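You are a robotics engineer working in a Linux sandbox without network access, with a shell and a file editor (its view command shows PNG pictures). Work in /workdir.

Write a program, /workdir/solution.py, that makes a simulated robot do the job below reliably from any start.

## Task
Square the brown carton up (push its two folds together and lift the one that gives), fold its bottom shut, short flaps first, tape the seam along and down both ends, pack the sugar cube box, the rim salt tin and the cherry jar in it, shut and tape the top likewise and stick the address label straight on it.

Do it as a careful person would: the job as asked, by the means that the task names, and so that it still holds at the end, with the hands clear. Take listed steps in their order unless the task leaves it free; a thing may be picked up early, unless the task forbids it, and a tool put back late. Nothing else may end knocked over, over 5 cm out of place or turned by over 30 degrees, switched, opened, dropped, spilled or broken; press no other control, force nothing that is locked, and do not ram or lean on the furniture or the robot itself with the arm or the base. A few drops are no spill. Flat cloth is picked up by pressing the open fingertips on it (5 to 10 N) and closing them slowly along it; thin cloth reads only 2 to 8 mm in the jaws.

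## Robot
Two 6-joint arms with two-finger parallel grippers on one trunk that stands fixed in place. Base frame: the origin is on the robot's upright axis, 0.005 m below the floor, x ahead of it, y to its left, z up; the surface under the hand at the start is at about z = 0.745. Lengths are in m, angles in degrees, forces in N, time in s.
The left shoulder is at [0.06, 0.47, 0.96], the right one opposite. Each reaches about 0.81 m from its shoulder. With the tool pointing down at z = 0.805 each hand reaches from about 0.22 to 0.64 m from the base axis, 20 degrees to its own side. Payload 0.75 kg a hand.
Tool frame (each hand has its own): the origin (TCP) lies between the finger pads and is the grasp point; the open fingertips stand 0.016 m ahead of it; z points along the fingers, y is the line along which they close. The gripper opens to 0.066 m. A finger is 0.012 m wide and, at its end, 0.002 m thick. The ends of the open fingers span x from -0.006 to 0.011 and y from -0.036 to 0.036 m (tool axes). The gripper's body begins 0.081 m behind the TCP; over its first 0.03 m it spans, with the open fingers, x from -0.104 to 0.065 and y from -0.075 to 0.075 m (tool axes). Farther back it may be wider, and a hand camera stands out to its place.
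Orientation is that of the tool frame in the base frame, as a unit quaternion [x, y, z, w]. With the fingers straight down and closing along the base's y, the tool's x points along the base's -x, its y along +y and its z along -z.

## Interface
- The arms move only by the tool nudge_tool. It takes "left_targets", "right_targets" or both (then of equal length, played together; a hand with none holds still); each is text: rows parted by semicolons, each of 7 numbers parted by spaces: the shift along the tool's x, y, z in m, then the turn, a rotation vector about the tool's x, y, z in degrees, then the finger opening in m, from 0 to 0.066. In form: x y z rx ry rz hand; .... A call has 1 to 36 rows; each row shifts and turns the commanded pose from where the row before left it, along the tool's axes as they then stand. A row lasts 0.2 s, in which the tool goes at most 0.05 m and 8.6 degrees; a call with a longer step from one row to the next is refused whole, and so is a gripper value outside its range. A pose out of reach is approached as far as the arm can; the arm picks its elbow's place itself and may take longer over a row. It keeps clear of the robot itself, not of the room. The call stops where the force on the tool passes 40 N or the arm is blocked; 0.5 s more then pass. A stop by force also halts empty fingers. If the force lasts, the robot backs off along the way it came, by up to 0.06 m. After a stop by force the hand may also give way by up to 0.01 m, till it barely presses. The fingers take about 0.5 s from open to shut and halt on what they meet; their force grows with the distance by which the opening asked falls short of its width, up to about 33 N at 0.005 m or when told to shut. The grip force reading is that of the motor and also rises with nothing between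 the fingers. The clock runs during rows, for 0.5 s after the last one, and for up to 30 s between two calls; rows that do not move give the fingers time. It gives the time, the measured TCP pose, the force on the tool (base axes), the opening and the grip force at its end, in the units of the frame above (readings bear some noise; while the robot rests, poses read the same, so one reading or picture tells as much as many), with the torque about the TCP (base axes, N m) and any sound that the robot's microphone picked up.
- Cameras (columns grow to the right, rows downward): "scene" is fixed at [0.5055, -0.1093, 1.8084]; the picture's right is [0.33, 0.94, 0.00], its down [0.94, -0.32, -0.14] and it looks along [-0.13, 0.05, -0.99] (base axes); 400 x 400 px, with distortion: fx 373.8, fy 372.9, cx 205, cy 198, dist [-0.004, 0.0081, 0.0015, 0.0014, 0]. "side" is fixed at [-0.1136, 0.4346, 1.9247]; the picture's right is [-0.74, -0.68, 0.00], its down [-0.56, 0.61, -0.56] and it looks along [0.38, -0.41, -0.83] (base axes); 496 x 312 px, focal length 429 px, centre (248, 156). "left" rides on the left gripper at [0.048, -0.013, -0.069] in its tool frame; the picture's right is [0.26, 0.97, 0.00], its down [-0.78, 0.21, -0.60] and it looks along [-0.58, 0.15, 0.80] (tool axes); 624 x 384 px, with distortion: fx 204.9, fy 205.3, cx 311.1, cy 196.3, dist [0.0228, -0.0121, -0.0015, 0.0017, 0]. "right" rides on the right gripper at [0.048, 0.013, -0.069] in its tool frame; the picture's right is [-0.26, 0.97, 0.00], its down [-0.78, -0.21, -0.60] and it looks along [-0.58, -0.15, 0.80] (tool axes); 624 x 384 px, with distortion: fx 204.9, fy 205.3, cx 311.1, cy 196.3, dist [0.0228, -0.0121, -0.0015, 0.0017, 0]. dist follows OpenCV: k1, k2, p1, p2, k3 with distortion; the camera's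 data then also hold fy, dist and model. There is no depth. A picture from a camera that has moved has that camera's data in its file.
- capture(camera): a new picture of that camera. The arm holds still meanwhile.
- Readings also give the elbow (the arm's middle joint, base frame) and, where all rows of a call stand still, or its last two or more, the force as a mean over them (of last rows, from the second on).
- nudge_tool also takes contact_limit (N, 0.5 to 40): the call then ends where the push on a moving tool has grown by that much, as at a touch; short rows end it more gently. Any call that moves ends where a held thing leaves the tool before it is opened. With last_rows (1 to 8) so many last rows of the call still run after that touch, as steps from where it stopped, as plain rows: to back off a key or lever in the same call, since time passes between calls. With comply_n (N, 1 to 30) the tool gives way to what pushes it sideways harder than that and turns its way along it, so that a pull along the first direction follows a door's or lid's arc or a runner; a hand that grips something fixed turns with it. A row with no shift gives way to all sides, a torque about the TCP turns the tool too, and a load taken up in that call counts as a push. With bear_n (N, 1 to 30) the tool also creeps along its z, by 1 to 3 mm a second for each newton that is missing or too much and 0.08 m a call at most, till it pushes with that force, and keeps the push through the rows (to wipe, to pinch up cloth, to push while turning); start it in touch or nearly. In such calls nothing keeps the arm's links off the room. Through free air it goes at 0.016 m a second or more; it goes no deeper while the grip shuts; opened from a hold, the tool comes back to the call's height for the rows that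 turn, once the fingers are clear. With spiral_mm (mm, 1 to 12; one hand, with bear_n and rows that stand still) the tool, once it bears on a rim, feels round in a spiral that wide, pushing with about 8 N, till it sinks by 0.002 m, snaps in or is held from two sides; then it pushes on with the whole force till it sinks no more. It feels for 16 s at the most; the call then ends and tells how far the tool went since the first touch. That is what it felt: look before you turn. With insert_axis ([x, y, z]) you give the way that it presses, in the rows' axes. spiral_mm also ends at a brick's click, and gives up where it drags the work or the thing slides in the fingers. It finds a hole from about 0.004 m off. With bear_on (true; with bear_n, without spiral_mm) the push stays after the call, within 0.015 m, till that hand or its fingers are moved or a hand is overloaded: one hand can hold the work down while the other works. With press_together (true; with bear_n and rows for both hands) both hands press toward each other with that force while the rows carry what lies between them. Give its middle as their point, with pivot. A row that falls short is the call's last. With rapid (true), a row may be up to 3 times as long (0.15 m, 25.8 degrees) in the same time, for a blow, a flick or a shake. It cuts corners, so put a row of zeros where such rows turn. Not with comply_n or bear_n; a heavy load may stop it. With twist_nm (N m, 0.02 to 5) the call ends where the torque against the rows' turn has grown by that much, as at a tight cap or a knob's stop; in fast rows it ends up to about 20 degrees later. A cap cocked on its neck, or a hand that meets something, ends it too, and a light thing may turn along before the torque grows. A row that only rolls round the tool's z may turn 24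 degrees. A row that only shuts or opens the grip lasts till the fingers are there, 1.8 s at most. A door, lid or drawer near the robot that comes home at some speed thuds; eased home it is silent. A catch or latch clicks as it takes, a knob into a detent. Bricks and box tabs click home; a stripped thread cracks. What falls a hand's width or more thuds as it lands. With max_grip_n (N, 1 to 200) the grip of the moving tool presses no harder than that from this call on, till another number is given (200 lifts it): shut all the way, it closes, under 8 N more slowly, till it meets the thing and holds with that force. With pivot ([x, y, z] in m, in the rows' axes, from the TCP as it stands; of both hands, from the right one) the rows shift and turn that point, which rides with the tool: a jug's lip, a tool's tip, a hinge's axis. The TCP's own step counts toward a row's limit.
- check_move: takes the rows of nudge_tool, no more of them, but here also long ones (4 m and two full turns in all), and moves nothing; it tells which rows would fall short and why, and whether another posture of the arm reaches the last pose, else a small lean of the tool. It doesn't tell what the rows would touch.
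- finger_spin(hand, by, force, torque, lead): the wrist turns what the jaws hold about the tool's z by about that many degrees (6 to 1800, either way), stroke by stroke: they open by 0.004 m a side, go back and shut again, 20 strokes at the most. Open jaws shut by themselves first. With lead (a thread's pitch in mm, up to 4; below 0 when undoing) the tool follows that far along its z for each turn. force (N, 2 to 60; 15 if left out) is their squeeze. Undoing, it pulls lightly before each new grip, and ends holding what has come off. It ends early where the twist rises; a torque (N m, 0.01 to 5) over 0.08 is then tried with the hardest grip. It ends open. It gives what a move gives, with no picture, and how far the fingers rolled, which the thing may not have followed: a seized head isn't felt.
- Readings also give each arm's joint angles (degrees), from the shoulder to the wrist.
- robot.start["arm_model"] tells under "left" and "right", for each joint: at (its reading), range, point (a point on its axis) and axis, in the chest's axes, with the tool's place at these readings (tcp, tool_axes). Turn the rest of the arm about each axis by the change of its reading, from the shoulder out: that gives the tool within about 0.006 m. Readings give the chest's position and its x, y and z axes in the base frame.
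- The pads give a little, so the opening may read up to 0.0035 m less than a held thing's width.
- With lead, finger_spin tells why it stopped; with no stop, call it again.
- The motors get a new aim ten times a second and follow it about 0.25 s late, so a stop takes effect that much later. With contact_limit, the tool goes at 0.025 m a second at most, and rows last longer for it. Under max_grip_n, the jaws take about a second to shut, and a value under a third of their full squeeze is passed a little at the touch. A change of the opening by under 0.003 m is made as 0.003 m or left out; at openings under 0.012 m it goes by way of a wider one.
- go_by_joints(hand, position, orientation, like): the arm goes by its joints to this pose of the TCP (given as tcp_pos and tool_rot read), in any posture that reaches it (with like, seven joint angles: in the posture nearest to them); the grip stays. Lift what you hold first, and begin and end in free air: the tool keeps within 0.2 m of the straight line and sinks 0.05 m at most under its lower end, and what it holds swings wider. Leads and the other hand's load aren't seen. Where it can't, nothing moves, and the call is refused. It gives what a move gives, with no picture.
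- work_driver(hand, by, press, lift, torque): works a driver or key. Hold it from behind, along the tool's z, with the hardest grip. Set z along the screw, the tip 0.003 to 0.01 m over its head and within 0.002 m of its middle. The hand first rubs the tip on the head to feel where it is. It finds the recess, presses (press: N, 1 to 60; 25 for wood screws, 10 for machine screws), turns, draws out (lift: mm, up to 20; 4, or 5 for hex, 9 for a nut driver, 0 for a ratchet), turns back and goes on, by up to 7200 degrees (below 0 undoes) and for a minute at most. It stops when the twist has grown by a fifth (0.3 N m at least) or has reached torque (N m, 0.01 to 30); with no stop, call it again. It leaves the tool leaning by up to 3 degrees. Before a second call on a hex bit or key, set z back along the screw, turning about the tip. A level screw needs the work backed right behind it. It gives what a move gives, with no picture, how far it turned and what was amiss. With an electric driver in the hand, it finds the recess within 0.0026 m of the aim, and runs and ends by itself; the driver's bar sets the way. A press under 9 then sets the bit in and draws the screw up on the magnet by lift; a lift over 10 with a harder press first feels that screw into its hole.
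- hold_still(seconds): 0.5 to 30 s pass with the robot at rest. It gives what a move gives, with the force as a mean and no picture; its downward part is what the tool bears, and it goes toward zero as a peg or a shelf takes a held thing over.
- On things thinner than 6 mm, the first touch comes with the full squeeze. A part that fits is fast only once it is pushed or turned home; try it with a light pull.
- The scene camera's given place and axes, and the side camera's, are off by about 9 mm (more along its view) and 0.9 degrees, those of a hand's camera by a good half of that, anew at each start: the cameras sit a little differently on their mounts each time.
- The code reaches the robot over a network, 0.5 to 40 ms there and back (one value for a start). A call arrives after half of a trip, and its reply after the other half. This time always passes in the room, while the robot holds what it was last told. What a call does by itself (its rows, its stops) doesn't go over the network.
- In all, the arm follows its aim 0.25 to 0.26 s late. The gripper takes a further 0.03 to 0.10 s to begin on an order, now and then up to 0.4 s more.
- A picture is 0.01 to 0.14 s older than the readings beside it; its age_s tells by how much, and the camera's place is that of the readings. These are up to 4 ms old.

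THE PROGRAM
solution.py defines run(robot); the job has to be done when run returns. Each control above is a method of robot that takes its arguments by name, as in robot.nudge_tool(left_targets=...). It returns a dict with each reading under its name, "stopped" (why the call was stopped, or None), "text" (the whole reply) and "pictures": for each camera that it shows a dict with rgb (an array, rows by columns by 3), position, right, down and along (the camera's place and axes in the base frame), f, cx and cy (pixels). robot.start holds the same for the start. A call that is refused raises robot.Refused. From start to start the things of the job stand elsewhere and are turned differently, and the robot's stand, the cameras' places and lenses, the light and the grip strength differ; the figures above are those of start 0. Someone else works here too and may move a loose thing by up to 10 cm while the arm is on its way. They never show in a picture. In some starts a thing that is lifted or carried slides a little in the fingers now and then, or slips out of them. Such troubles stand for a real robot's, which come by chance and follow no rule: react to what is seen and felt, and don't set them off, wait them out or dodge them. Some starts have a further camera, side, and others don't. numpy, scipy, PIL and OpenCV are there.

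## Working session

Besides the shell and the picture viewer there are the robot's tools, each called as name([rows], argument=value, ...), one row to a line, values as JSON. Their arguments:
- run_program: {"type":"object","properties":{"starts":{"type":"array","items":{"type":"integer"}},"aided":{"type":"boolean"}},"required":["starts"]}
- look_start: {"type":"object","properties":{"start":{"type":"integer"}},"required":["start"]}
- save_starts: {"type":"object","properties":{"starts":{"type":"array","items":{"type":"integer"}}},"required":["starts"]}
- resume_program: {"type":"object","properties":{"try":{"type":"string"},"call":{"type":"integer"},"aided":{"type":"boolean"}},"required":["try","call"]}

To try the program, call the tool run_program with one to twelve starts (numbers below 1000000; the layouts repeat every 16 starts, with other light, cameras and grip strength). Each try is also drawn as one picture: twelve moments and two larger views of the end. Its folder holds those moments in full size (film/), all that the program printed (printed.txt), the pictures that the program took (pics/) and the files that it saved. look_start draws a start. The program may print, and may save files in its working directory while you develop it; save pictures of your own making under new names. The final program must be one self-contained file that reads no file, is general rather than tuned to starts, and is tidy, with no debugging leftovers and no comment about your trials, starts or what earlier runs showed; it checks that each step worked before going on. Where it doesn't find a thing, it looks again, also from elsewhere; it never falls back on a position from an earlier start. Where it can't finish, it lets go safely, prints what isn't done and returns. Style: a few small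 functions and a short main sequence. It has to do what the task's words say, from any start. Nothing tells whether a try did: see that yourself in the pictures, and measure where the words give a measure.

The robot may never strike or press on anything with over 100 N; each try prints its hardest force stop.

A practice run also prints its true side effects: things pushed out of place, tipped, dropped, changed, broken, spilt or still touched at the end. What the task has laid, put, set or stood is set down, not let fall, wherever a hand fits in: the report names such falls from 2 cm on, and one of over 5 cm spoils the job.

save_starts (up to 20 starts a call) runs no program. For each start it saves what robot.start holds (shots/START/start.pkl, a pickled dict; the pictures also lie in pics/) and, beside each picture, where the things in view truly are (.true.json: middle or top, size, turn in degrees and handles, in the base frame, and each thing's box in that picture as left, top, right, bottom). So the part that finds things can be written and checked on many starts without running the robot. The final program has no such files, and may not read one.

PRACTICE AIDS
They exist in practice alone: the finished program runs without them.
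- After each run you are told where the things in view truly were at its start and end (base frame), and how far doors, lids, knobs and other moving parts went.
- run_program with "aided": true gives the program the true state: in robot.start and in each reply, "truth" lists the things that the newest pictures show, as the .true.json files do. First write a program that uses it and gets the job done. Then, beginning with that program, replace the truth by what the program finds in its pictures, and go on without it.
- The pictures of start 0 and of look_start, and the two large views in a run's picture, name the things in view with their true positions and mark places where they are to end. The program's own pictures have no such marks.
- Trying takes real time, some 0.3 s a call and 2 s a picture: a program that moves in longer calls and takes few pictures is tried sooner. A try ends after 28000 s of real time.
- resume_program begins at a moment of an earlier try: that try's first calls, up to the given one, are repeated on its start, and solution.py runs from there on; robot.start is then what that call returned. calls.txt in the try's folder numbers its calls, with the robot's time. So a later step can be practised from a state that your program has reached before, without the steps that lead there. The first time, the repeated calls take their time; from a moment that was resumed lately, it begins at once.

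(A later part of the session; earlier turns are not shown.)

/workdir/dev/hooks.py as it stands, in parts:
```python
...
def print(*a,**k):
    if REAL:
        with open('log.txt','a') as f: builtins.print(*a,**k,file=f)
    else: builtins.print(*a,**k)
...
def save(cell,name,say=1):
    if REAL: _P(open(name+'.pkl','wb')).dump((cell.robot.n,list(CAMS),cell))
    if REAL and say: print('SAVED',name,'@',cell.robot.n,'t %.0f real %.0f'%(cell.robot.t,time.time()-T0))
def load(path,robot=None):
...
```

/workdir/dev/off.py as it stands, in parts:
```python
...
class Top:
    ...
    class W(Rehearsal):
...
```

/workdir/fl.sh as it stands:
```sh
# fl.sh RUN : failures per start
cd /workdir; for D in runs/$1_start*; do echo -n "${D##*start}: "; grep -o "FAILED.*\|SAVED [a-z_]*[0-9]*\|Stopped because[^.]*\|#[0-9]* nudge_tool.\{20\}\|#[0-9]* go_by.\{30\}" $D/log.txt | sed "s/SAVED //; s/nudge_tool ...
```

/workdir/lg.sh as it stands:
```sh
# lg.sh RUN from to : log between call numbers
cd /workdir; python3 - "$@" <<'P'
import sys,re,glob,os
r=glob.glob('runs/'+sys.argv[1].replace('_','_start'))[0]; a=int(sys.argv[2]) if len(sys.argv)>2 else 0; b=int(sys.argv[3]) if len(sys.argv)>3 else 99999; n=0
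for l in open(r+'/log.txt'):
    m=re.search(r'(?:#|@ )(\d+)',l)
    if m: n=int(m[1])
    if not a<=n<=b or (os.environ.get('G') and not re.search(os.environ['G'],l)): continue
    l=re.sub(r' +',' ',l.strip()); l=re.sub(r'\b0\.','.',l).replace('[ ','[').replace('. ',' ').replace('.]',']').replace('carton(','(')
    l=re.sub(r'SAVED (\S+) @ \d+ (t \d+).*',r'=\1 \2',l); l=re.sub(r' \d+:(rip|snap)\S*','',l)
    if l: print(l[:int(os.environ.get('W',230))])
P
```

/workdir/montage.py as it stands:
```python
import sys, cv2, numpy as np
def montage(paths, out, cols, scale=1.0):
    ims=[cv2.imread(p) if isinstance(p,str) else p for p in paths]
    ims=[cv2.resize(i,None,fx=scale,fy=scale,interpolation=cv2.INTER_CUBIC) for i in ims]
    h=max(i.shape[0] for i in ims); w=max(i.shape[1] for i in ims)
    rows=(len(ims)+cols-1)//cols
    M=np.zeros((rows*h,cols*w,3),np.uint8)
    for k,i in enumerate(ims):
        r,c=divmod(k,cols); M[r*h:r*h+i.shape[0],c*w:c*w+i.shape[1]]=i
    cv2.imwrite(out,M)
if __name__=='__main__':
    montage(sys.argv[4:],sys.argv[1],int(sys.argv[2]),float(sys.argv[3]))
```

run_program(starts=[31,27,14,24,28,0,6,23], aided=true)

```text
start 31: the program ran to its end; ended at 234 s after 137 calls; force stops 0; side effects: none; picture: runs/109_start31/film.png
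truly, at the start (base frame, m): brown carton middle [0.398, -0.13, 0.752], turned -97.0 degrees; sugar cube box middle [0.557, 0.156, 0.767], turned 112.0 degrees; brown carton inside top [0.349, -0.124, 0.838], turned -97.0 degrees; rim salt tin middle [0.571, 0.014, 0.767], turned -62.0 degrees; cherry jar middle [0.415, 0.119, 0.78], turned 146.0 degrees; address label middle [0.661, 0.15, 0.825], turned -109.0 degrees; brown carton left bottom flap middle [0.308, -0.084, 0.759], turned to 0.0 degrees (shut 90.0, open 0.0); brown carton front bottom flap middle [0.3, -0.118, 0.752], turned to 0.0 degrees (shut 90.0, open 0.0); brown carton left wall middle [0.402, -0.095, 0.759], turned to 2.0 degrees (shut 90.0, open 0.0); brown carton back bottom flap middle [0.279, -0.287, 0.761], turned to 0.0 degrees (shut 90.0, open 0.0); brown carton back wall middle [0.377, -0.299, 0.761], turned to 178.0 degrees (shut 90.0, open 0.0); brown carton left top flap middle [0.497, -0.107, 0.759], turned to 0.0 degrees (shut 90.0, open 0.0); brown carton front top flap middle [0.496, -0.142, 0.752], turned to 0.0 degrees (shut 90.0, open 0.0); brown carton back top flap middle [0.476, -0.311, 0.761], turned to 0.0 degrees (shut 90.0, open 0.0); label feeder middle [0.686, 0.141, 0.787], turned -109.0 degrees
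truly, at the end (base frame, m): brown carton middle [0.315, -0.215, 0.891], turned -69.0 degrees; sugar cube box middle [0.557, 0.156, 0.767], turned 112.0 degrees; brown carton inside top [0.396, -0.184, 0.941], turned -69.0 degrees; rim salt tin middle [0.571, 0.015, 0.767], turned -62.0 degrees; cherry jar middle [0.415, 0.119, 0.78], turned 146.0 degrees; address label middle [0.661, 0.15, 0.825], turned -109.0 degrees; brown carton right bottom flap middle [0.441, -0.304, 0.986], turned to -0.0 degrees (shut 90.0, open 0.0); brown carton front bottom flap middle [0.315, -0.215, 0.99], turned to 0.0 degrees (shut 90.0, open 0.0); brown carton right wall middle [0.441, -0.304, 0.891], turned to 86.0 degrees (shut 90.0, open 0.0); brown carton back bottom flap middle [0.481, -0.164, 0.99], turned to 0.0 degrees (shut 90.0, open 0.0); brown carton right top flap middle [0.441, -0.304, 0.796], turned to -0.0 degrees (shut 90.0, open 0.0); red tape gun middle [0.454, -0.537, 0.779], turned -6.0 degrees; brown carton left bottom flap middle [0.355, -0.075, 0.986], turned to 0.0 degrees (shut 90.0, open 0.0)
truly, parts that move: brown carton left bottom flap turns from 90 (shut) to 0 (open) degrees: 0 at the start, 0 to 0 on the way, 0 at the end; brown carton front bottom flap turns from 90 (shut) to 0 (open) degrees: 0 at the start, 0 to 0 on the way, 0 at the end; brown carton left wall turns from 90 (shut) to 0 (open) degrees: 2 at the start, 2 to 135 on the way, 86 at the end; brown carton back bottom flap turns from 90 (shut) to 0 (open) degrees: 0 at the start, 0 to 0 on the way, 0 at the end; brown carton back wall turns from 90 (shut) to 0 (open) degrees: 178 at the start, 45 to 178 on the way, 94 at the end; brown carton left top flap turns from 90 (shut) to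 0 (open) degrees: 0 at the start, 0 to 0 on the way, 0 at the end; brown carton front top flap turns from 90 (shut) to 0 (open) degrees: 0 at the start, 0 to 0.2 on the way, 0.2 at the end; brown carton back top flap turns from 90 (shut) to 0 (open) degrees: 0 at the start, 0 to 1.7 on the way, 1.5 at the end

start 27: the program ran to its end; ended at 275 s after 173 calls; force stops 0; side effects: none; picture: runs/109_start27/film.png
truly, at the start (base frame, m): brown carton middle [0.422, -0.202, 0.746], turned -116.0 degrees; sugar cube box middle [0.411, 0.032, 0.761], turned 36.0 degrees; brown carton inside top [0.377, -0.18, 0.833], turned -116.0 degrees; rim salt tin middle [0.476, 0.147, 0.761], turned 161.0 degrees; cherry jar middle [0.373, 0.178, 0.774], turned -94.0 degrees; address label middle [0.576, 0.119, 0.82], turned -118.0 degrees; brown carton left bottom flap middle [0.352, -0.129, 0.753], turned to 0.0 degrees (shut 90.0, open 0.0); brown carton front bottom flap middle [0.333, -0.159, 0.746], turned to 0.0 degrees (shut 90.0, open 0.0); brown carton left wall middle [0.437, -0.17, 0.753], turned to 2.0 degrees (shut 90.0, open 0.0); brown carton back bottom flap middle [0.26, -0.313, 0.756], turned to 0.0 degrees (shut 90.0, open 0.0); label feeder middle [0.599, 0.107, 0.782], turned -118.0 degrees; brown carton back wall middle [0.349, -0.355, 0.756], turned to 178.0 degrees (shut 90.0, open 0.0); brown carton right bottom flap middle [0.248, -0.346, 0.749], turned to -0.0 degrees (shut 90.0, open 0.0); brown carton left top flap middle [0.523, -0.211, 0.753], turned to 0.0 degrees (shut 90.0, open 0.0); brown carton front top flap middle [0.511, -0.244, 0.746], turned to 0.0 degrees (shut 90.0, open 0.0); brown carton back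 top flap middle [0.438, -0.398, 0.756], turned to 0.0 degrees (shut 90.0, open 0.0)
truly, at the end (base frame, m): brown carton middle [0.31, -0.214, 0.886], turned -73.0 degrees; sugar cube box middle [0.477, 0.014, 0.761], turned 33.0 degrees; brown carton inside top [0.393, -0.188, 0.935], turned -73.0 degrees; rim salt tin middle [0.476, 0.147, 0.761], turned 161.0 degrees; cherry jar middle [0.373, 0.178, 0.774], turned -94.0 degrees; address label middle [0.576, 0.119, 0.82], turned -118.0 degrees; brown carton right bottom flap middle [0.429, -0.305, 0.981], turned to -0.0 degrees (shut 90.0, open 0.0); brown carton front bottom flap middle [0.31, -0.214, 0.985], turned to 0.0 degrees (shut 90.0, open 0.0); brown carton right wall middle [0.429, -0.305, 0.886], turned to 89.7 degrees (shut 90.0, open 0.0); brown carton back bottom flap middle [0.476, -0.163, 0.985], turned to 0.0 degrees (shut 90.0, open 0.0); red tape gun middle [0.32, -0.629, 0.773], turned 3.0 degrees; brown carton right top flap middle [0.429, -0.305, 0.791], turned to -0.0 degrees (shut 90.0, open 0.0)
truly, parts that move: brown carton left bottom flap turns from 90 (shut) to 0 (open) degrees: 0 at the start, 0 to 0 on the way, 0 at the end; brown carton front bottom flap turns from 90 (shut) to 0 (open) degrees: 0 at the start, 0 to 0 on the way, 0 at the end; brown carton left wall turns from 90 (shut) to 0 (open) degrees: 2 at the start, 2 to 135 on the way, 89.7 at the end; brown carton back bottom flap turns from 90 (shut) to 0 (open) degrees: 0 at the start, 0 to 0 on the way, 0 at the end; brown carton back wall turns from 90 (shut) to 0 (open) degrees: 178 at the start, 45 to 178 on the way, 90.3 at the end; brown carton right bottom flap turns from 90 (shut) to 0 (open) degrees: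 -0 at the start, -0 to -0 on the way, -0 at the end; brown carton left top flap turns from 90 (shut) to 0 (open) degrees: 0 at the start, 0 to 0 on the way, -0 at the end; brown carton front top flap turns from 90 (shut) to 0 (open) degrees: 0 at the start, 0 to 0 on the way, 0 at the end

start 14: the program ran to its end; ended at 320 s after 178 calls; force stops 0; side effects: none; picture: runs/109_start14/film.png
truly, at the start (base frame, m): brown carton middle [0.339, -0.093, 0.738], turned -91.0 degrees; sugar cube box middle [0.24, 0.155, 0.753], turned -91.0 degrees; brown carton inside top [0.289, -0.092, 0.824], turned -91.0 degrees; rim salt tin middle [0.388, 0.073, 0.753], turned -108.0 degrees; cherry jar middle [0.471, 0.057, 0.766], turned 162.0 degrees; address label middle [0.451, 0.179, 0.811], turned -91.0 degrees; label feeder middle [0.477, 0.179, 0.773], turned -91.0 degrees; brown carton left wall middle [0.34, -0.058, 0.744], turned to 2.0 degrees (shut 90.0, open 0.0); brown carton left bottom flap middle [0.245, -0.055, 0.744], turned to 0.0 degrees (shut 90.0, open 0.0); brown carton front bottom flap middle [0.24, -0.09, 0.738], turned to 0.0 degrees (shut 90.0, open 0.0); brown carton left top flap middle [0.435, -0.06, 0.744], turned to 0.0 degrees (shut 90.0, open 0.0); brown carton back bottom flap middle [0.236, -0.26, 0.747], turned to 0.0 degrees (shut 90.0, open 0.0); brown carton front top flap middle [0.438, -0.095, 0.738], turned to 0.0 degrees (shut 90.0, open 0.0); brown carton back wall middle [0.334, -0.263, 0.747], turned to 178.0 degrees (shut 90.0, open 0.0); brown carton right bottom flap middle [0.239, -0.295, 0.741], turned to -0.0 degrees (shut 90.0, open 0.0); brown carton right wall middle [0.334, -0.298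, 0.741], turned to 2.0 degrees (shut 90.0, open 0.0)
truly, at the end (base frame, m): brown carton middle [0.309, -0.207, 0.877], turned -70.0 degrees; sugar cube box middle [0.24, 0.155, 0.753], turned -91.0 degrees; brown carton inside top [0.391, -0.178, 0.927], turned -70.0 degrees; rim salt tin middle [0.388, 0.073, 0.753], turned -108.0 degrees; cherry jar middle [0.469, 0.063, 0.766], turned 158.0 degrees; address label middle [0.451, 0.179, 0.811], turned -91.0 degrees; brown carton right bottom flap middle [0.433, -0.297, 0.972], turned to -0.0 degrees (shut 90.0, open 0.0); brown carton front bottom flap middle [0.309, -0.207, 0.976], turned to 0.0 degrees (shut 90.0, open 0.0); brown carton right wall middle [0.433, -0.297, 0.877], turned to 86.5 degrees (shut 90.0, open 0.0); brown carton back bottom flap middle [0.475, -0.158, 0.976], turned to 0.0 degrees (shut 90.0, open 0.0); red tape gun middle [0.377, -0.56, 0.765], turned 10.0 degrees
truly, parts that move: brown carton left wall turns from 90 (shut) to 0 (open) degrees: 2 at the start, 2 to 135 on the way, 86.5 at the end; brown carton left bottom flap turns from 90 (shut) to 0 (open) degrees: 0 at the start, 0 to 0 on the way, 0 at the end; brown carton front bottom flap turns from 90 (shut) to 0 (open) degrees: 0 at the start, 0 to 0 on the way, 0 at the end; brown carton left top flap turns from 90 (shut) to 0 (open) degrees: 0 at the start, 0 to 0.8 on the way, 0.8 at the end; brown carton back bottom flap turns from 90 (shut) to 0 (open) degrees: 0 at the start, 0 to 0 on the way, 0 at the end; brown carton front top flap turns from 90 (shut) to 0 (open) degrees: 0 at the start, 0 to 1.2 on the way, 1.2 at the end; brown carton back wall turns from 90 (shut) to 0 (open) degrees: 178 at the start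, 45 to 178 on the way, 93.5 at the end; brown carton right bottom flap turns from 90 (shut) to 0 (open) degrees: -0 at the start, -0 to -0 on the way, -0 at the end

start 24: the program ran to its end; ended at 264 s after 164 calls; force stops 0; side effects: none; picture: runs/109_start24/film.png
truly, at the start (base frame, m): brown carton middle [0.444, -0.218, 0.737], turned -76.0 degrees; sugar cube box middle [0.275, 0.048, 0.752], turned 111.0 degrees; brown carton inside top [0.396, -0.23, 0.823], turned -76.0 degrees; rim salt tin middle [0.368, 0.016, 0.752], turned 179.0 degrees; cherry jar middle [0.333, 0.168, 0.765], turned -142.0 degrees; address label middle [0.481, 0.074, 0.81], turned -76.0 degrees; brown carton left bottom flap middle [0.344, -0.207, 0.743], turned to 0.0 degrees (shut 90.0, open 0.0); brown carton front bottom flap middle [0.348, -0.242, 0.737], turned to 0.0 degrees (shut 90.0, open 0.0); label feeder middle [0.506, 0.08, 0.772], turned -76.0 degrees; brown carton left wall middle [0.436, -0.184, 0.743], turned to 2.0 degrees (shut 90.0, open 0.0); brown carton back bottom flap middle [0.389, -0.407, 0.746], turned to 0.0 degrees (shut 90.0, open 0.0); brown carton back wall middle [0.485, -0.383, 0.746], turned to 178.0 degrees (shut 90.0, open 0.0); brown carton left top flap middle [0.528, -0.161, 0.743], turned to 0.0 degrees (shut 90.0, open 0.0); brown carton right bottom flap middle [0.401, -0.44, 0.74], turned to -0.0 degrees (shut 90.0, open 0.0); brown carton front top flap middle [0.54, -0.195, 0.737], turned to 0.0 degrees (shut 90.0, open 0.0); brown carton right wall middle [0.493, -0.417, 0.74], turned to 2.0 degrees (shut 90.0, open 0.0)
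truly, at the end (base frame, m): brown carton middle [0.293, -0.193, 0.876], turned -81.0 degrees; sugar cube box middle [0.275, 0.048, 0.752], turned 111.0 degrees; brown carton inside top [0.378, -0.179, 0.926], turned -81.0 degrees; rim salt tin middle [0.368, 0.016, 0.752], turned 179.0 degrees; cherry jar middle [0.333, 0.168, 0.765], turned -142.0 degrees; address label middle [0.481, 0.074, 0.81], turned -76.0 degrees; brown carton right bottom flap middle [0.398, -0.302, 0.971], turned to -0.0 degrees (shut 90.0, open 0.0); brown carton front bottom flap middle [0.293, -0.193, 0.975], turned to 0.0 degrees (shut 90.0, open 0.0); brown carton right wall middle [0.398, -0.302, 0.876], turned to 88.1 degrees (shut 90.0, open 0.0); brown carton back bottom flap middle [0.465, -0.171, 0.975], turned to 0.0 degrees (shut 90.0, open 0.0); brown carton right top flap middle [0.398, -0.302, 0.781], turned to -0.0 degrees (shut 90.0, open 0.0)
truly, parts that move: brown carton left bottom flap turns from 90 (shut) to 0 (open) degrees: 0 at the start, 0 to 0 on the way, 0 at the end; brown carton front bottom flap turns from 90 (shut) to 0 (open) degrees: 0 at the start, 0 to 0 on the way, 0 at the end; brown carton left wall turns from 90 (shut) to 0 (open) degrees: 2 at the start, 2 to 135 on the way, 88.1 at the end; brown carton back bottom flap turns from 90 (shut) to 0 (open) degrees: 0 at the start, 0 to 0 on the way, 0 at the end; brown carton back wall turns from 90 (shut) to 0 (open) degrees: 178 at the start, 45 to 178 on the way, 91.9 at the end; brown carton left top flap turns from 90 (shut) to 0 (open) degrees: 0 at the start, 0 to 0 on the way, 0 at the end; brown carton right bottom flap turns from 90 (shut) to 0 (open) degrees: -0 at the start, -0 to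 -0 on the way, -0 at the end; brown carton front top flap turns from 90 (shut) to 0 (open) degrees: 0 at the start, 0 to 0 on the way, 0 at the end

start 28: the program ran to its end; ended at 274 s after 170 calls; force stops 0; side effects: none; picture: runs/109_start28/film.png
truly, at the start (base frame, m): brown carton middle [0.382, -0.264, 0.742], turned -102.0 degrees; sugar cube box middle [0.381, 0.129, 0.757], turned -148.0 degrees; brown carton inside top [0.334, -0.254, 0.828], turned -102.0 degrees; rim salt tin middle [0.513, 0.12, 0.757], turned 7.0 degrees; cherry jar middle [0.453, 0.032, 0.77], turned 77.0 degrees; address label middle [0.54, -0.016, 0.815], turned -102.0 degrees; brown carton left wall middle [0.389, -0.23, 0.749], turned to 2.0 degrees (shut 90.0, open 0.0); brown carton left bottom flap middle [0.296, -0.211, 0.749], turned to 0.0 degrees (shut 90.0, open 0.0); brown carton front bottom flap middle [0.285, -0.244, 0.742], turned to 0.0 degrees (shut 90.0, open 0.0); brown carton back wall middle [0.348, -0.431, 0.752], turned to 178.0 degrees (shut 90.0, open 0.0); brown carton back bottom flap middle [0.251, -0.411, 0.752], turned to 0.0 degrees (shut 90.0, open 0.0); brown carton left top flap middle [0.482, -0.249, 0.749], turned to 0.0 degrees (shut 90.0, open 0.0); brown carton front top flap middle [0.479, -0.284, 0.742], turned to 0.0 degrees (shut 90.0, open 0.0); brown carton back top flap middle [0.445, -0.451, 0.752], turned to 0.0 degrees (shut 90.0, open 0.0); label feeder middle [0.566, -0.021, 0.777], turned -102.0 degrees
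truly, at the end (base frame, m): brown carton middle [0.298, -0.206, 0.881], turned -70.0 degrees; sugar cube box middle [0.381, 0.129, 0.757], turned -148.0 degrees; brown carton inside top [0.379, -0.177, 0.931], turned -70.0 degrees; rim salt tin middle [0.513, 0.12, 0.757], turned 7.0 degrees; cherry jar middle [0.453, 0.032, 0.77], turned 77.0 degrees; address label middle [0.54, -0.016, 0.815], turned -102.0 degrees; brown carton right bottom flap middle [0.421, -0.294, 0.976], turned to -0.0 degrees (shut 90.0, open 0.0); brown carton front bottom flap middle [0.298, -0.206, 0.98], turned to 0.1 degrees (shut 90.0, open 0.0); brown carton right wall middle [0.422, -0.294, 0.881], turned to 87.9 degrees (shut 90.0, open 0.0); brown carton back bottom flap middle [0.463, -0.153, 0.98], turned to 0.0 degrees (shut 90.0, open 0.0); brown carton right top flap middle [0.421, -0.294, 0.787], turned to -0.0 degrees (shut 90.0, open 0.0)
truly, parts that move: brown carton left wall turns from 90 (shut) to 0 (open) degrees: 2 at the start, 2 to 135 on the way, 87.9 at the end; brown carton left bottom flap turns from 90 (shut) to 0 (open) degrees: 0 at the start, 0 to 0 on the way, 0 at the end; brown carton front bottom flap turns from 90 (shut) to 0 (open) degrees: 0 at the start, 0 to 0.1 on the way, 0.1 at the end; brown carton back wall turns from 90 (shut) to 0 (open) degrees: 178 at the start, 45 to 178 on the way, 92.1 at the end; brown carton back bottom flap turns from 90 (shut) to 0 (open) degrees: 0 at the start, 0 to 0 on the way, 0 at the end; brown carton left top flap turns from 90 (shut) to 0 (open) degrees: 0 at the start, -1.1 to 0 on the way, -1.1 at the end; brown carton front top flap turns from 90 (shut) to 0 (open) degrees: 0 at the start, 0 to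 0.3 on the way, 0.3 at the end; brown carton back top flap turns from 90 (shut) to 0 (open) degrees: 0 at the start, 0 to 0 on the way, 0 at the end

start 0: the program ran to its end; ended at 324 s after 191 calls; force stops 0; side effects: none; picture: runs/109_start0/film.png
truly, at the start (base frame, m): brown carton middle [0.407, -0.194, 0.746], turned -92.0 degrees; sugar cube box middle [0.505, -0.037, 0.762], turned -11.0 degrees; brown carton inside top [0.357, -0.192, 0.833], turned -92.0 degrees; rim salt tin middle [0.382, 0.242, 0.762], turned -99.0 degrees; cherry jar middle [0.388, -0.016, 0.775], turned -57.0 degrees; address label middle [0.491, 0.12, 0.82], turned -92.0 degrees; label feeder middle [0.517, 0.12, 0.782], turned -92.0 degrees; brown carton left bottom flap middle [0.314, -0.155, 0.753], turned to 0.0 degrees (shut 90.0, open 0.0); brown carton left wall middle [0.408, -0.159, 0.753], turned to 2.0 degrees (shut 90.0, open 0.0); brown carton front bottom flap middle [0.308, -0.19, 0.746], turned to 0.0 degrees (shut 90.0, open 0.0); brown carton back bottom flap middle [0.301, -0.36, 0.756], turned to 0.0 degrees (shut 90.0, open 0.0); brown carton back wall middle [0.4, -0.364, 0.756], turned to 178.0 degrees (shut 90.0, open 0.0); brown carton left top flap middle [0.503, -0.163, 0.753], turned to 0.0 degrees (shut 90.0, open 0.0); brown carton front top flap middle [0.506, -0.199, 0.746], turned to 0.0 degrees (shut 90.0, open 0.0); brown carton back top flap middle [0.498, -0.368, 0.756], turned to 0.0 degrees (shut 90.0, open 0.0)
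truly, at the end (base frame, m): brown carton middle [0.293, -0.221, 0.886], turned -81.0 degrees; sugar cube box middle [0.503, -0.014, 0.762], turned 1.0 degrees; brown carton inside top [0.379, -0.208, 0.936], turned -81.0 degrees; rim salt tin middle [0.382, 0.242, 0.762], turned -99.0 degrees; cherry jar middle [0.328, 0.077, 0.775], turned -58.0 degrees; address label middle [0.491, 0.12, 0.82], turned -92.0 degrees; brown carton right bottom flap middle [0.397, -0.331, 0.981], turned to -0.0 degrees (shut 90.0, open 0.0); brown carton front bottom flap middle [0.293, -0.221, 0.985], turned to 0.0 degrees (shut 90.0, open 0.0); brown carton right wall middle [0.397, -0.331, 0.886], turned to 88.7 degrees (shut 90.0, open 0.0); brown carton back bottom flap middle [0.465, -0.199, 0.985], turned to 0.0 degrees (shut 90.0, open 0.0); brown carton right top flap middle [0.397, -0.331, 0.791], turned to -0.0 degrees (shut 90.0, open 0.0); brown carton left bottom flap middle [0.361, -0.09, 0.981], turned to 0.0 degrees (shut 90.0, open 0.0); red tape gun middle [0.381, -0.615, 0.774], turned 9.0 degrees; brown carton back wall middle [0.465, -0.199, 0.886], turned to 91.3 degrees (shut 90.0, open 0.0)
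truly, parts that move: brown carton left bottom flap turns from 90 (shut) to 0 (open) degrees: 0 at the start, 0 to 0 on the way, 0 at the end; brown carton left wall turns from 90 (shut) to 0 (open) degrees: 2 at the start, 2 to 135 on the way, 88.7 at the end; brown carton front bottom flap turns from 90 (shut) to 0 (open) degrees: 0 at the start, 0 to 0 on the way, 0 at the end; brown carton back bottom flap turns from 90 (shut) to 0 (open) degrees: 0 at the start, 0 to 0 on the way, 0 at the end; brown carton back wall turns from 90 (shut) to 0 (open) degrees: 178 at the start, 45 to 178 on the way, 91.3 at the end; brown carton left top flap turns from 90 (shut) to 0 (open) degrees: 0 at the start, 0 to 0 on the way, 0 at the end; brown carton front top flap turns from 90 (shut) to 0 (open) degrees: 0 at the start, 0 to 0.1 on the way, 0.1 at the end; brown carton back top flap turns from 90 (shut) to 0 (open) degrees: 0 at the start, 0 to 0 on the way, 0 at the end

start 6: the program ran to its end; ended at 335 s after 190 calls; force stops 0; side effects: none; picture: runs/109_start6/film.png
truly, at the start (base frame, m): brown carton middle [0.332, -0.089, 0.746], turned -99.0 degrees; sugar cube box middle [0.272, 0.153, 0.761], turned -134.0 degrees; brown carton inside top [0.283, -0.082, 0.833], turned -99.0 degrees; rim salt tin middle [0.368, 0.335, 0.761], turned 2.0 degrees; cherry jar middle [0.362, 0.087, 0.774], turned 25.0 degrees; address label middle [0.496, 0.126, 0.82], turned -114.0 degrees; brown carton left wall middle [0.338, -0.055, 0.753], turned to 2.0 degrees (shut 90.0, open 0.0); brown carton left top flap middle [0.431, -0.069, 0.753], turned to 0.0 degrees (shut 90.0, open 0.0); brown carton front top flap middle [0.43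, -0.105, 0.746], turned to 0.0 degrees (shut 90.0, open 0.0); brown carton left bottom flap middle [0.244, -0.04, 0.753], turned to 0.0 degrees (shut 90.0, open 0.0); brown carton front bottom flap middle [0.235, -0.074, 0.746], turned to 0.0 degrees (shut 90.0, open 0.0); label feeder middle [0.519, 0.116, 0.782], turned -114.0 degrees; brown carton back wall middle [0.306, -0.257, 0.756], turned to 178.0 degrees (shut 90.0, open 0.0); brown carton back top flap middle [0.404, -0.272, 0.756], turned to 0.0 degrees (shut 90.0, open 0.0); brown carton back bottom flap middle [0.208, -0.242, 0.756], turned to 0.0 degrees (shut 90.0, open 0.0); leaflet middle [0.622, -0.214, 0.877], turned -96.0 degrees
truly, at the end (base frame, m): brown carton middle [0.295, -0.175, 0.886], turned -91.0 degrees; sugar cube box middle [0.272, 0.153, 0.761], turned -134.0 degrees; brown carton inside top [0.382, -0.176, 0.935], turned -91.0 degrees; rim salt tin middle [0.368, 0.335, 0.761], turned 2.0 degrees; cherry jar middle [0.362, 0.15, 0.774], turned 26.0 degrees; address label middle [0.496, 0.126, 0.82], turned -114.0 degrees; brown carton right bottom flap middle [0.38, -0.301, 0.981], turned to -0.0 degrees (shut 90.0, open 0.0); brown carton right wall middle [0.381, -0.301, 0.886], turned to 87.7 degrees (shut 90.0, open 0.0); brown carton front bottom flap middle [0.295, -0.175, 0.985], turned to 0.1 degrees (shut 90.0, open 0.0); brown carton back bottom flap middle [0.469, -0.184, 0.985], turned to 0.0 degrees (shut 90.0, open 0.0); red tape gun middle [0.304, -0.581, 0.773], turned 19.0 degrees; brown carton right top flap middle [0.38, -0.301, 0.791], turned to -0.0 degrees (shut 90.0, open 0.0)
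truly, parts that move: brown carton left wall turns from 90 (shut) to 0 (open) degrees: 2 at the start, 2 to 135 on the way, 87.7 at the end; brown carton left top flap turns from 90 (shut) to 0 (open) degrees: 0 at the start, 0 to 0 on the way, 0 at the end; brown carton front top flap turns from 90 (shut) to 0 (open) degrees: 0 at the start, 0 to 1 on the way, 1 at the end; brown carton left bottom flap turns from 90 (shut) to 0 (open) degrees: 0 at the start, 0 to 0 on the way, 0 at the end; brown carton front bottom flap turns from 90 (shut) to 0 (open) degrees: 0 at the start, 0 to 0.1 on the way, 0.1 at the end; brown carton back wall turns from 90 (shut) to 0 (open) degrees: 178 at the start, 45 to 178 on the way, 92.3 at the end; brown carton back top flap turns from 90 (shut) to 0 (open) degrees: 0 at the start, 0 to 0 on the way, -0 at the end; brown carton back bottom flap turns from 90 (shut) to 0 (open) degrees: 0 at the start, 0 to 0 on the way, 0 at the end

start 23: the program ran to its end; ended at 550 s after 244 calls; force stops 0; side effects: none; picture: runs/109_start23/film.png
truly, at the start (base frame, m): brown carton middle [0.26, -0.151, 0.741], turned -95.0 degrees; sugar cube box middle [0.337, 0.034, 0.756], turned 32.0 degrees; brown carton inside top [0.211, -0.146, 0.828], turned -95.0 degrees; rim salt tin middle [0.329, 0.149, 0.756], turned 19.0 degrees; cherry jar middle [0.441, -0.05, 0.769], turned -137.0 degrees; address label middle [0.537, 0.08, 0.814], turned -132.0 degrees; label feeder middle [0.556, 0.062, 0.777], turned -132.0 degrees; brown carton left top flap middle [0.358, -0.125, 0.748], turned to 0.0 degrees (shut 90.0, open 0.0); brown carton left wall middle [0.264, -0.116, 0.748], turned to 2.0 degrees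 (shut 90.0, open 0.0); brown carton front top flap middle [0.359, -0.16, 0.741], turned to 0.0 degrees (shut 90.0, open 0.0); brown carton left bottom flap middle [0.169, -0.107, 0.748], turned to 0.0 degrees (shut 90.0, open 0.0); brown carton back top flap middle [0.343, -0.329, 0.751], turned to 0.0 degrees (shut 90.0, open 0.0); brown carton front bottom flap middle [0.162, -0.142, 0.741], turned to 0.0 degrees (shut 90.0, open 0.0); brown carton back wall middle [0.244, -0.32, 0.751], turned to 178.0 degrees (shut 90.0, open 0.0); brown carton back bottom flap middle [0.146, -0.311, 0.751], turned to 0.0 degrees (shut 90.0, open 0.0)
truly, at the end (base frame, m): brown carton middle [0.377, -0.191, 0.741], turned -86.0 degrees; sugar cube box middle [0.337, 0.064, 0.756], turned 32.0 degrees; rim salt tin middle [0.329, 0.149, 0.756], turned 19.0 degrees; cherry jar middle [0.544, -0.135, 0.769], turned -121.0 degrees; address label middle [0.537, 0.08, 0.814], turned -132.0 degrees; brown carton back bottom flap middle [0.281, -0.227, 0.912], turned to 0.0 degrees (shut 90.0, open 0.0); brown carton right bottom flap middle [0.293, -0.333, 0.826], turned to 0.2 degrees (shut 90.0, open 0.0); brown carton back wall middle [0.38, -0.219, 0.912], turned to 99.6 degrees (shut 90.0, open 0.0); brown carton right wall middle [0.388, -0.326, 0.827], turned to 80.4 degrees (shut 90.0, open 0.0); brown carton back top flap middle [0.478, -0.211, 0.913], turned to -0.5 degrees (shut 90.0, open 0.0); brown carton right top flap middle [0.483, -0.319, 0.826], turned to -0.0 degrees (shut 90.0, open 0.0)
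truly, parts that move: brown carton left top flap turns from 90 (shut) to 0 (open) degrees: 0 at the start, -0.5 to 0 on the way, -0.5 at the end; brown carton left wall turns from 90 (shut) to 0 (open) degrees: 2 at the start, 2 to 135 on the way, 80.4 at the end; brown carton front top flap turns from 90 (shut) to 0 (open) degrees: 0 at the start, 0 to 0.9 on the way, 0.9 at the end; brown carton left bottom flap turns from 90 (shut) to 0 (open) degrees: 0 at the start, 0 to 0 on the way, -0 at the end; brown carton back top flap turns from 90 (shut) to 0 (open) degrees: 0 at the start, -0.5 to 0 on the way, -0.5 at the end; brown carton front bottom flap turns from 90 (shut) to 0 (open) degrees: 0 at the start, 0 to 0.4 on the way, 0.4 at the end; brown carton back wall turns from 90 (shut) to 0 (open) degrees: 178 at the start, 45 to 178 on the way, 99.6 at the end; brown carton back bottom flap turns from 90 (shut) to 0 (open) degrees: 0 at the start, 0 to 0 on the way, 0 at the end
```

```bash
cd /workdir; W=500 sh fl.sh 109; W=260 sh lg.sh 109_23 130 250 | tail -32
```

```text
0:  sq151 st182 

14:  sq126 st169 

23:  sq163 FAILED there is no room to move it away [st, make_room, move_away, rehearse] fail164 FAILED there is no room to move it away [st, make_room, move_away, rehearse] fail182 FAILED there is no room to move it away [st, make_room, move_away, rehearse] fail200 FAILED there is no room to move it away [st, make_room, move_away, rehearse] fail218 FAILED there is no room to move it away [st, make_room, move_away, rehearse] fail236 Stopped because there is no room to move it away 

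24:  sq125 st155 

27:  sq131 st164 

28:  sq129 st161 

31:  sq95 st128 

6:  sq132 st181 

#163 LOC (.377 -.206 -86) moved (.006 -.005 0) skew 8 hits [191, 56] err [-1 2 -3] yaw -.0 roll 90 tilt -.0 th 80 fl 0 0 0 0 | 0 0 ? 0
=square_up163 t 285
?stand_it_up 37s no; plan stand_it_up 1s room 15 [(.377 -.206 -86) (.380 -.180 -82) [.012 .03] .02]
?stand_it_up 0s [(.377 -.206 -86) (.380 -.180 -82) [.012 .03] .02] room 15; ?stand_it_up 0s [(.377 -.206 -86) (.380 -.180 -82) [.012 .03] .02] room 8; ?stand_it_up 0s [(.377 -.206 -86) (.380 -.180 -82) [.012 .03] .02] room 15; ?stand_it_up 0s no;
FAILED there is no room to move it away ['stand_on_end', 'make_room', 'move_away', 'choose', 'choose', 'rehearse']
#164 err [-1 2 -3] yaw -.0 roll 90 tilt -.0 th 80 fl 0 0 0 0 | 0 0 ? 0
=fail164 t 285
#181 LOC (.377 -.206 -86) moved (.000 .000 0) skew 8 hits [184] err [-1 2 -3] yaw -.0 roll 90 tilt -.0 th 80 fl 0 0 0 0 | 0 0 ? 0
?stand_it_up 37s no; plan stand_it_up 1s room 15 [(.377 -.206 -86) (.380 -.180 -82) [.012 .03] .02]
?stand_it_up 0s [(.377 -.206 -86) (.380 -.180 -82) [.012 .03] .02] room 15; ?stand_it_up 0s [(.377 -.206 -86) (.380 -.180 -82) [.012 .03] .02] room 8; ?stand_it_up 0s [(.377 -.206 -86) (.380 -.180 -82) [.012 .03] .02] room 15; ?stand_it_up 0s no;
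FAILED there is no room to move it away ['stand_on_end', 'make_room', 'move_away', 'choose', 'choose', 'rehearse']
#182 err [-1 2 -3] yaw -.0 roll 90 tilt -.0 th 80 fl 0 0 0 0 | 0 0 ? 0
=fail182 t 340
#199 LOC (.377 -.205 -86) moved (-.000 -.000 -0) skew 8 hits [197] err [-1 2 -3] yaw .1 roll 90 tilt -.0 th 80 fl 0 0 0 0 | 0 0 ? 0
?stand_it_up 38s no; plan stand_it_up 1s room 15 [(.377 -.205 -86) (.380 -.180 -82) [.012 .03] .02]
?stand_it_up 0s [(.377 -.205 -86) (.380 -.180 -82) [.012 .03] .02] room 15; ?stand_it_up 0s [(.377 -.205 -86) (.380 -.180 -82) [.012 .03] .02] room 8; ?stand_it_up 0s [(.377 -.205 -86) (.380 -.180 -82) [.012 .03] .02] room 15; ?stand_it_up 0s no;
FAILED there is no room to move it away ['stand_on_end', 'make_room', 'move_away', 'choose', 'choose', 'rehearse']
#200 err [-1 2 -3] yaw .1 roll 90 tilt -.0 th 80 fl 0 0 0 0 | 0 0 ? 0
=fail200 t 395
#217 LOC (.376 -.206 -86) moved (.000 -.001 0) skew 8 hits [184] err [-1 2 -3] yaw .1 roll 90 tilt -.0 th 80 fl 0 0 0 0 | 0 0 ? 0
?stand_it_up 37s no; plan stand_it_up 1s room 15 [(.376 -.206 -86) (.380 -.180 -82) [.012 .03] .02]
?stand_it_up 0s [(.376 -.206 -86) (.380 -.180 -82) [.012 .03] .02] room 15; ?stand_it_up 0s [(.376 -.206 -86) (.380 -.180 -82) [.012 .03] .02] room 8; ?stand_it_up 0s [(.376 -.206 -86) (.380 -.180 -82) [.012 .03] .02] room 15; ?stand_it_up 0s no;
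FAILED there is no room to move it away ['stand_on_end', 'make_room', 'move_away', 'choose', 'choose', 'rehearse']
#218 err [-1 2 -3] yaw .1 roll 90 tilt -.0 th 80 fl 0 0 0 0 | 0 0 ? 0
=fail218 t 451
#235 LOC (.377 -.205 -86) moved (-.000 .001 0) skew 9 hits [187] err [-1 1 -3] yaw -.1 roll 90 tilt -.0 th 80 fl 0 0 0 0 | 0 0 ? 0
?stand_it_up 37s no; plan stand_it_up 1s room 15 [(.377 -.205 -86) (.380 -.180 -82) [.012 .03] .02]
?stand_it_up 0s [(.377 -.205 -86) (.380 -.180 -82) [.012 .03] .02] room 15; ?stand_it_up 0s [(.377 -.205 -86) (.380 -.180 -82) [.012 .03] .02] room 7; ?stand_it_up 0s [(.377 -.205 -86) (.380 -.180 -82) [.012 .03] .02] room 15; ?stand_it_up 0s no;
FAILED there is no room to move it away ['stand_on_end', 'make_room', 'move_away', 'choose', 'choose', 'rehearse']
#236 err [-1 1 -3] yaw -.1 roll 90 tilt -.0 th 80 fl 0 0 0 0 | 0 0 ? 0
=fail236 t 506
Stopped because there is no room to move it away Not done: fold its bottom shut.
```

```bash
cd /workdir && G='plan|\?|spot' W=330 sh lg.sh 109_23 0 130 | tail -22; cat dev/off.py
```

```text
spot carton .72 (.271 -.171 -8) [11 -20] -3; spot box .90 (.333 .034 32) [-4 -] 0; spot tin .56 (.326 .150 0) [-3 1] ; spot jar .80 (.437 -.048 0) [-4 2] ; spot feeder .77 (.535 .080 -42) [-2 -] 0; spot gun .74 (.307 -.685 -25) [-2 2] -2; spot leaflet .84 (.644 -.445 -14) [2 -11] 2;=survey37 t 44
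#46 LOC (.256 -.151 -5) moved (-.001 .001 -0) skew 0 hits [172] err [4  -2] yaw .3 th 2 fl 0 ? 0 0 | 0 ? 0 0
?open_flat 0s no; ?open_the_carton 7s no; plan open_the_carton 12s room 8 [(.380 -.180 5) .06]
?open_the_carton 1s [(.380 -.180 5) .06] room 8; ?open_the_carton 0s no; plan move_it_away 1s room 14 [(.333 .064 32)]
plan remove 0s room 15 [move_good 0 box(.333 .034 32) 0 90 (.333 .064 32) .085]
spot box .88 (.333 .034 32) [-4 -] 0
?open_the_carton 1s [(.380 -.180 5) .06] room 8; ?open_the_carton 0s no; plan move_it_away 2s room 10 [(.437 -.138 0)]
plan remove 0s room 15 [move_good 1 jar(.437 -.048 0) 0 90 (.437 -.138 0) .085]
spot jar .90 (.439 -.051 0) [-2 -1]
plan slide_flat 0s room 8 [(.256 -.151 -5) (.380 -.180 5) .009 0 77 .035]
touch l .5 touch r .5#118 LOC (.380 -.178 4) moved (.000 .002 -1) skew 0 hits [265] err [3 1 -2] yaw -.2 th 2 fl 0 ? 0 0 | 0 ? 0 0
import os; os.environ["OMP_NUM_THREADS"]="1"; os.environ["OPENBLAS_NUM_THREADS"]="1"
import sys,pickle,glob
for f in sorted(glob.glob('/workdir/src/*.py'))+['/workdir/dev/hooks.py']: exec(compile(open(f).read(),f,'exec'))
sys.path.insert(0,'/workdir')
from montage import montage
class _R:
    Refused=KeyError; n=0; T={}; H=[]
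    def __init__(s,k=4): s.start=pickle.load(open('/workdir/shots/%d/start.pkl'%k,'rb'))
WORLD=pickle.load(open('/workdir/dev/world.pkl','rb'))
class Dry(Cell):
    def play(s,paths,**o):
        worst=1
        for i in range(max(map(len,paths.values()))):
            B=[]
            for a in s.arms:
                q=paths[a][min(i,len(paths[a])-1)] if a in paths else a.q; P=a.chain(q)[1]
                B.append(np.r_[a.balls(q),np.c_[np.linspace(P[3],P[2],8)[5:],[.035]*3],np.c_[np.linspace(P[0],P[2],6),[.035]*6]])
            worst=min(worst,(np.linalg.norm(B[0][:,None,:3]-B[1][:,:3],axis=2)-B[0][:,3:]-B[1][:,3]).min())
        if worst<.012: print('!ARMS %s %.0f'%([(x.name,x.lineno) for x in traceback.extract_stack() if x.name not in('play','move','<module>','rise','swing','enter','bear','jaws')][-1],worst*1e3),end='; ')
        for a,p in paths.items(): Dry.land(s,a,p[-1])
    def trace(s,routes,step,degrees):
        P=super().trace(routes,step,degrees)
        for a,p in P.items():
            q=np.degrees([a.q]+p); m=np.abs(q[:,4]).min()
            if m<3.5 and np.ptp(q[:,3])+50*(q[0,4]*q[-1,4]<0)>40: print('!SING %s %s q4 %d/%d/%d q3 %d/%d'%([(x.name,x.lineno) for x in traceback.extract_stack() if x.name not in('trace','move','<module>','bear','feel')][-1],a.side[0],q[0,4],m,q[-1,4],q[0,3],q[-1,3]),end='; ')
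        return P
    def look(s,*a): return []
    def shows(s,m): return 'not cell.shows' not in traceback.extract_stack()[-2].line
    def land(s,a,q): a.goal=a.reading=q-a.offset
    def jump(s,a,q): s.land(a,q); return True
    def wait(s): pass
    def confirm(s,*a): pass
    def holds(s,*a): pass
    feel=Rehearsal.feel; touch_table=Rehearsal.touch_table
    def locate(s,*shapes,arms=None):
        s.watch(arms or s.arms,apply(shapes[0].pose,.06*Z),0.37); s.carton=shapes[0]; return s.carton
def dry(k):
    c=Dry(_R(k%16)); flat=c.carton; flat.pose=WORLD[k]['flat'].copy()
    for n,t in c.things.items(): t.pose=WORLD[k][n].copy()
    c.table=cv2.convexHull(np.vstack([apply(t.pose,t.points*(.8 if t is flat else 1)) for t in c.besides()])[:,:2].astype(np.float32)); c.gun_home=c.things['gun'].pose
    return c
def views_of(run,cell,ns=None):
    f=open('/workdir/runs/%s/views.pkl'%run,'rb'); out=[]; cams={c.name:c for c in cell.cameras.values()}
    while True:
        try: n,name,reading,pose,png=pickle.load(f)
        except EOFError: return out
        if ns is None or n in ns:
            rgb=cv2.imdecode(png,1); v=View(cams[name],rgb); v.rgb,v.reading,v.n=rgb,reading,n; v.pose=pose; out.append(v)
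def rectify(v,T,xr,yr,res=.001):
    xs=np.arange(*xr,res); ys=np.arange(*yr,res)[::-1]; G=np.stack(np.meshgrid(xs,ys),-1); uv=v.project(apply(T,np.dstack([G,0*G[...,0]]))).astype(np.float32)
    im=cv2.remap(v.rgb[...,::-1].copy(),uv[...,0],uv[...,1],cv2.INTER_CUBIC)
    for x in np.arange(np.ceil(xr[0]/.02),xr[1]/.02):
        for y in np.arange(np.ceil(yr[0]/.02),yr[1]/.02): cv2.drawMarker(im,(int(round((x*.02-xr[0])/res)),int(round((ys[0]-y*.02)/res))),(255,0,0),cv2.MARKER_CROSS,11 if x==y==0 else 3)
    return im
def cropat(v,p,r,size=120,pts=None):
    u=v.project(np.array([p]))[0]; k=r*v.camera.focal[0]/np.linalg.norm(p-v.pose[:3,3])*(1+.5*np.sum(((u-v.camera.centre)/v.camera.focal)**2)); s=size/2/k
    M=np.array([[s,0,size/2-s*u[0]],[0,s,size/2-s*u[1]]]); im=cv2.warpAffine(v.rgb[...,::-1].copy(),M,(size,size),flags=cv2.INTER_CUBIC)
    if pts is not None:
        for q in v.project(pts): cv2.circle(im,tuple((M@np.r_[q,1]).round().clip(-999,999).astype(int)),1,(255,0,0),-1)
    return im
class Top:
    def __init__(s,k=240,txt=''):
        s.k=k; s.im=np.full((int(k*.95),int(k*1.3),3),255,np.uint8); s.poly(np.array([[0,-.65,0],[.18,-.65,0],[.18,.65,0],[0,.65,0]]),(150,150,150))
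        for x in np.arange(0,1,.1):
            for y in np.arange(-.8,.5,.1): cv2.circle(s.im,tuple(s.px(np.array([[x,y]]))[0]),int(abs(y)<.01),(120,120,120),-1)
        for y in (-.47,.47): cv2.circle(s.im,tuple(s.px(np.array([[.06,y]]))[0]),4,(0,0,0),-1)
        cv2.putText(s.im,txt,(2,12),0,.45,(0,0,0)); cv2.rectangle(s.im,(0,0),s.im.shape[1::-1],(0,0,0))
    def px(s,p): return np.c_[(.48-p[:,1])*s.k,(.95-p[:,0])*s.k].round().astype(np.int32)
    def poly(s,p,c): cv2.polylines(s.im,[cv2.convexHull(s.px(p))],True,c,1,cv2.LINE_AA)
    def things(s,th):
        for k,t in th.items():
            for b in t.boxes if t.pose is not None else []: s.poly(apply(t.pose,grid(*b.T)),dict(flat=(30,90,160),sugar=(200,0,200),tin=(0,150,0),jar=(0,170,220),gun=(0,0,220)).get(k,(60,60,60)))
        return s
def why(cell,motion,option,things):
    names=['base']+[t.name.split()[-1] for t in things for b in t.boxes]; worst={}
    class W(Rehearsal):
        def leave(s,room): s.k=getattr(s,'k','joint'); worst[s.k]=min(worst.get(s.k,1),room); s.k='joint'
        def avoid(s,*a): s.k='avoid'; super().avoid(*a)
        def stand(s,p): s.k='table'; super().stand(p)
        def also(s,m,*a): s.k=m.__name__; super().also(m,*a)
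        def fill(s,points,radii=0.):
            out=np.abs(points@s.frames[:,:3,:3].transpose(0,2,1)+s.frames[:,None,:3,3])-s.halves; d=np.linalg.norm(np.maximum(out,0),axis=2)+np.minimum(out.max(2),0)-radii
            for n,row in zip(names,d): j=row.argmin(); s.k=n+('/r%d'%(radii[j]*1e3) if np.ndim(radii) else '/box'); s.leave(row[j])
    try: motion(W(cell,things,-1),*option)
    except Failed as e: worst[str(e)]=-1
    return ' '.join('%s=%d'%(k,v*1e3) for k,v in sorted(worst.items(),key=lambda kv:kv[1]) if v<.011)
def choose(cell,motion,options,things,*a):
    t=time.time(); options,o2=itertools.tee(options)
    try: o=_choose(cell,motion,options,things,*a)
    except Failed: o=next(o2); print('NO',motion.__name__,fmt(o),why(cell,motion,o,things)); raise
    print('%s %.0fs'%(motion.__name__,time.time()-t),fmt(o).replace('carton',''),why(cell,motion,o,things),end='; '); return o

def survey_of(run):
    k=int(run.split('start')[1]); c=Cell(_R(k))
    if run[:3]=='056':
        ds,T=pickle.load(open('/workdir/runs/%s/views.pkl'%run,'rb')); cams={a and a.side:k for a,k in c.cameras.items()}; vs=[]
        for d in ds: v=View(cams[d['arm']],d['rgb']); v.rgb=d['rgb']; v.reading=d.get('reading'); v.settle(); vs.append(v)
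        return c,vs
    vs=views_of(run,c,range(38)); [v.settle() for v in vs]; return c,vs
def dryload(path):
    c=load(path,_R()); c.__class__=Dry; c.look=lambda *a:[]; return c
def upto(k,n,quiet=True):
    import io
    c=dry(k); fs=[f for _,*g in JOB for f in g]
    with contextlib.redirect_stdout(io.StringIO()):
        for f in fs[:n]: f(c)
    return c
```

```bash
cd /workdir && ls runs/109_start23/film | tail -4; python3 -c "
from PIL import Image
im=Image.open('runs/109_start23/film.png'); print(im.size)
w,h=im.size
im.crop((0,int(h*0.55),w,h)).resize((w*2//3,int(h*0.45)*2//3)).save('tmp/v.png')"
```

```text
08_315s.png
09_393s.png
10_451s.png
11_550s.png
(1280, 1000)
```

View /workdir/tmp/v.png

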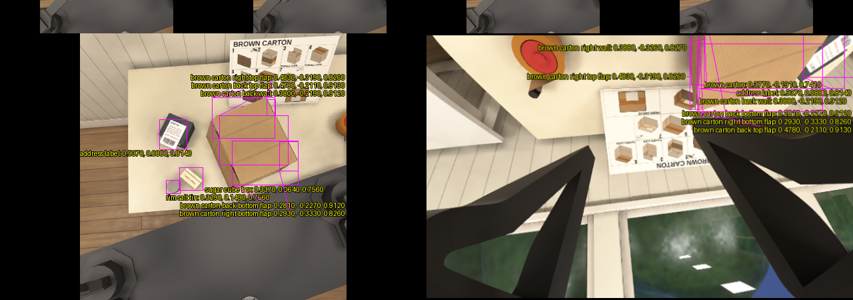

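```bash
cd /workdir && ls shots | sort -n | tr '\n' ' '; cat tmp/p.py par.sh po.sh; python3 -c "
import pickle; W=pickle.load(open('dev/world.pkl','rb')); print(list(W)); print(W[7].keys())"; ls shots/7 shots/7/pics
```

```text
0 1 2 3 4 5 6 7 8 9 10 11 12 13 14 15 20 21 exec(open('dev/off.py').read())
for k in map(int,sys.argv[1:]):
    c=dry(k); print('\n==',k,end=' '); t0=time.time()
    try:
        for _,*fs in JOB:
            for f in fs: f(c)
        print('OK %d'%(time.time()-t0))
    except Failed as e: print('FAIL',e,[x.name for x in traceback.extract_tb(e.__traceback__)][1:])
cd /workdir; python3 $1 0 1 2 3 4 5 6 7 > tmp/o1.txt 2>&1 & python3 $1 8 9 10 11 12 13 14 15 > tmp/o2.txt 2>&1; wait; cat tmp/o1.txt tmp/o2.txt
cd /workdir; grep -v "^$" tmp/o.txt | python3 -c "
import sys,re
for blk in sys.stdin.read().split('== ')[1:]:
    k=blk.split()[0]; out=[]
    for it in re.split(r'[;\n]',blk[len(k):]):
        it=it.strip(); m=[int(x) for x in re.findall(r'=(-?\d+)',it)]; t=re.findall(r' (\d+)s ',it)
        if (m and min(m)<${1:-6}) or it.startswith(('FAIL','NO','OK','!')) or 'drag' in it or 'Error' in it or (t and int(t[0])>25): out.append(re.sub(r'\b0\.','.',it)[:130])
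    print(k,'; '.join(out))"
[0, 1, 2, 3, 4, 5, 6, 7, 8, 9, 10, 11, 12, 13, 14, 15]
dict_keys(['flat', 'sugar', 'tin', 'jar', 'feeder', 'gun', 'leaflet'])
shots/7:
pics
start.pkl

shots/7/pics:
000_left.json
000_left.png
000_left.true.json
000_right.json
000_right.png
000_right.true.json
000_scene.json
000_scene.png
000_scene.true.json
000_side.json
000_side.png
000_side.true.json
```

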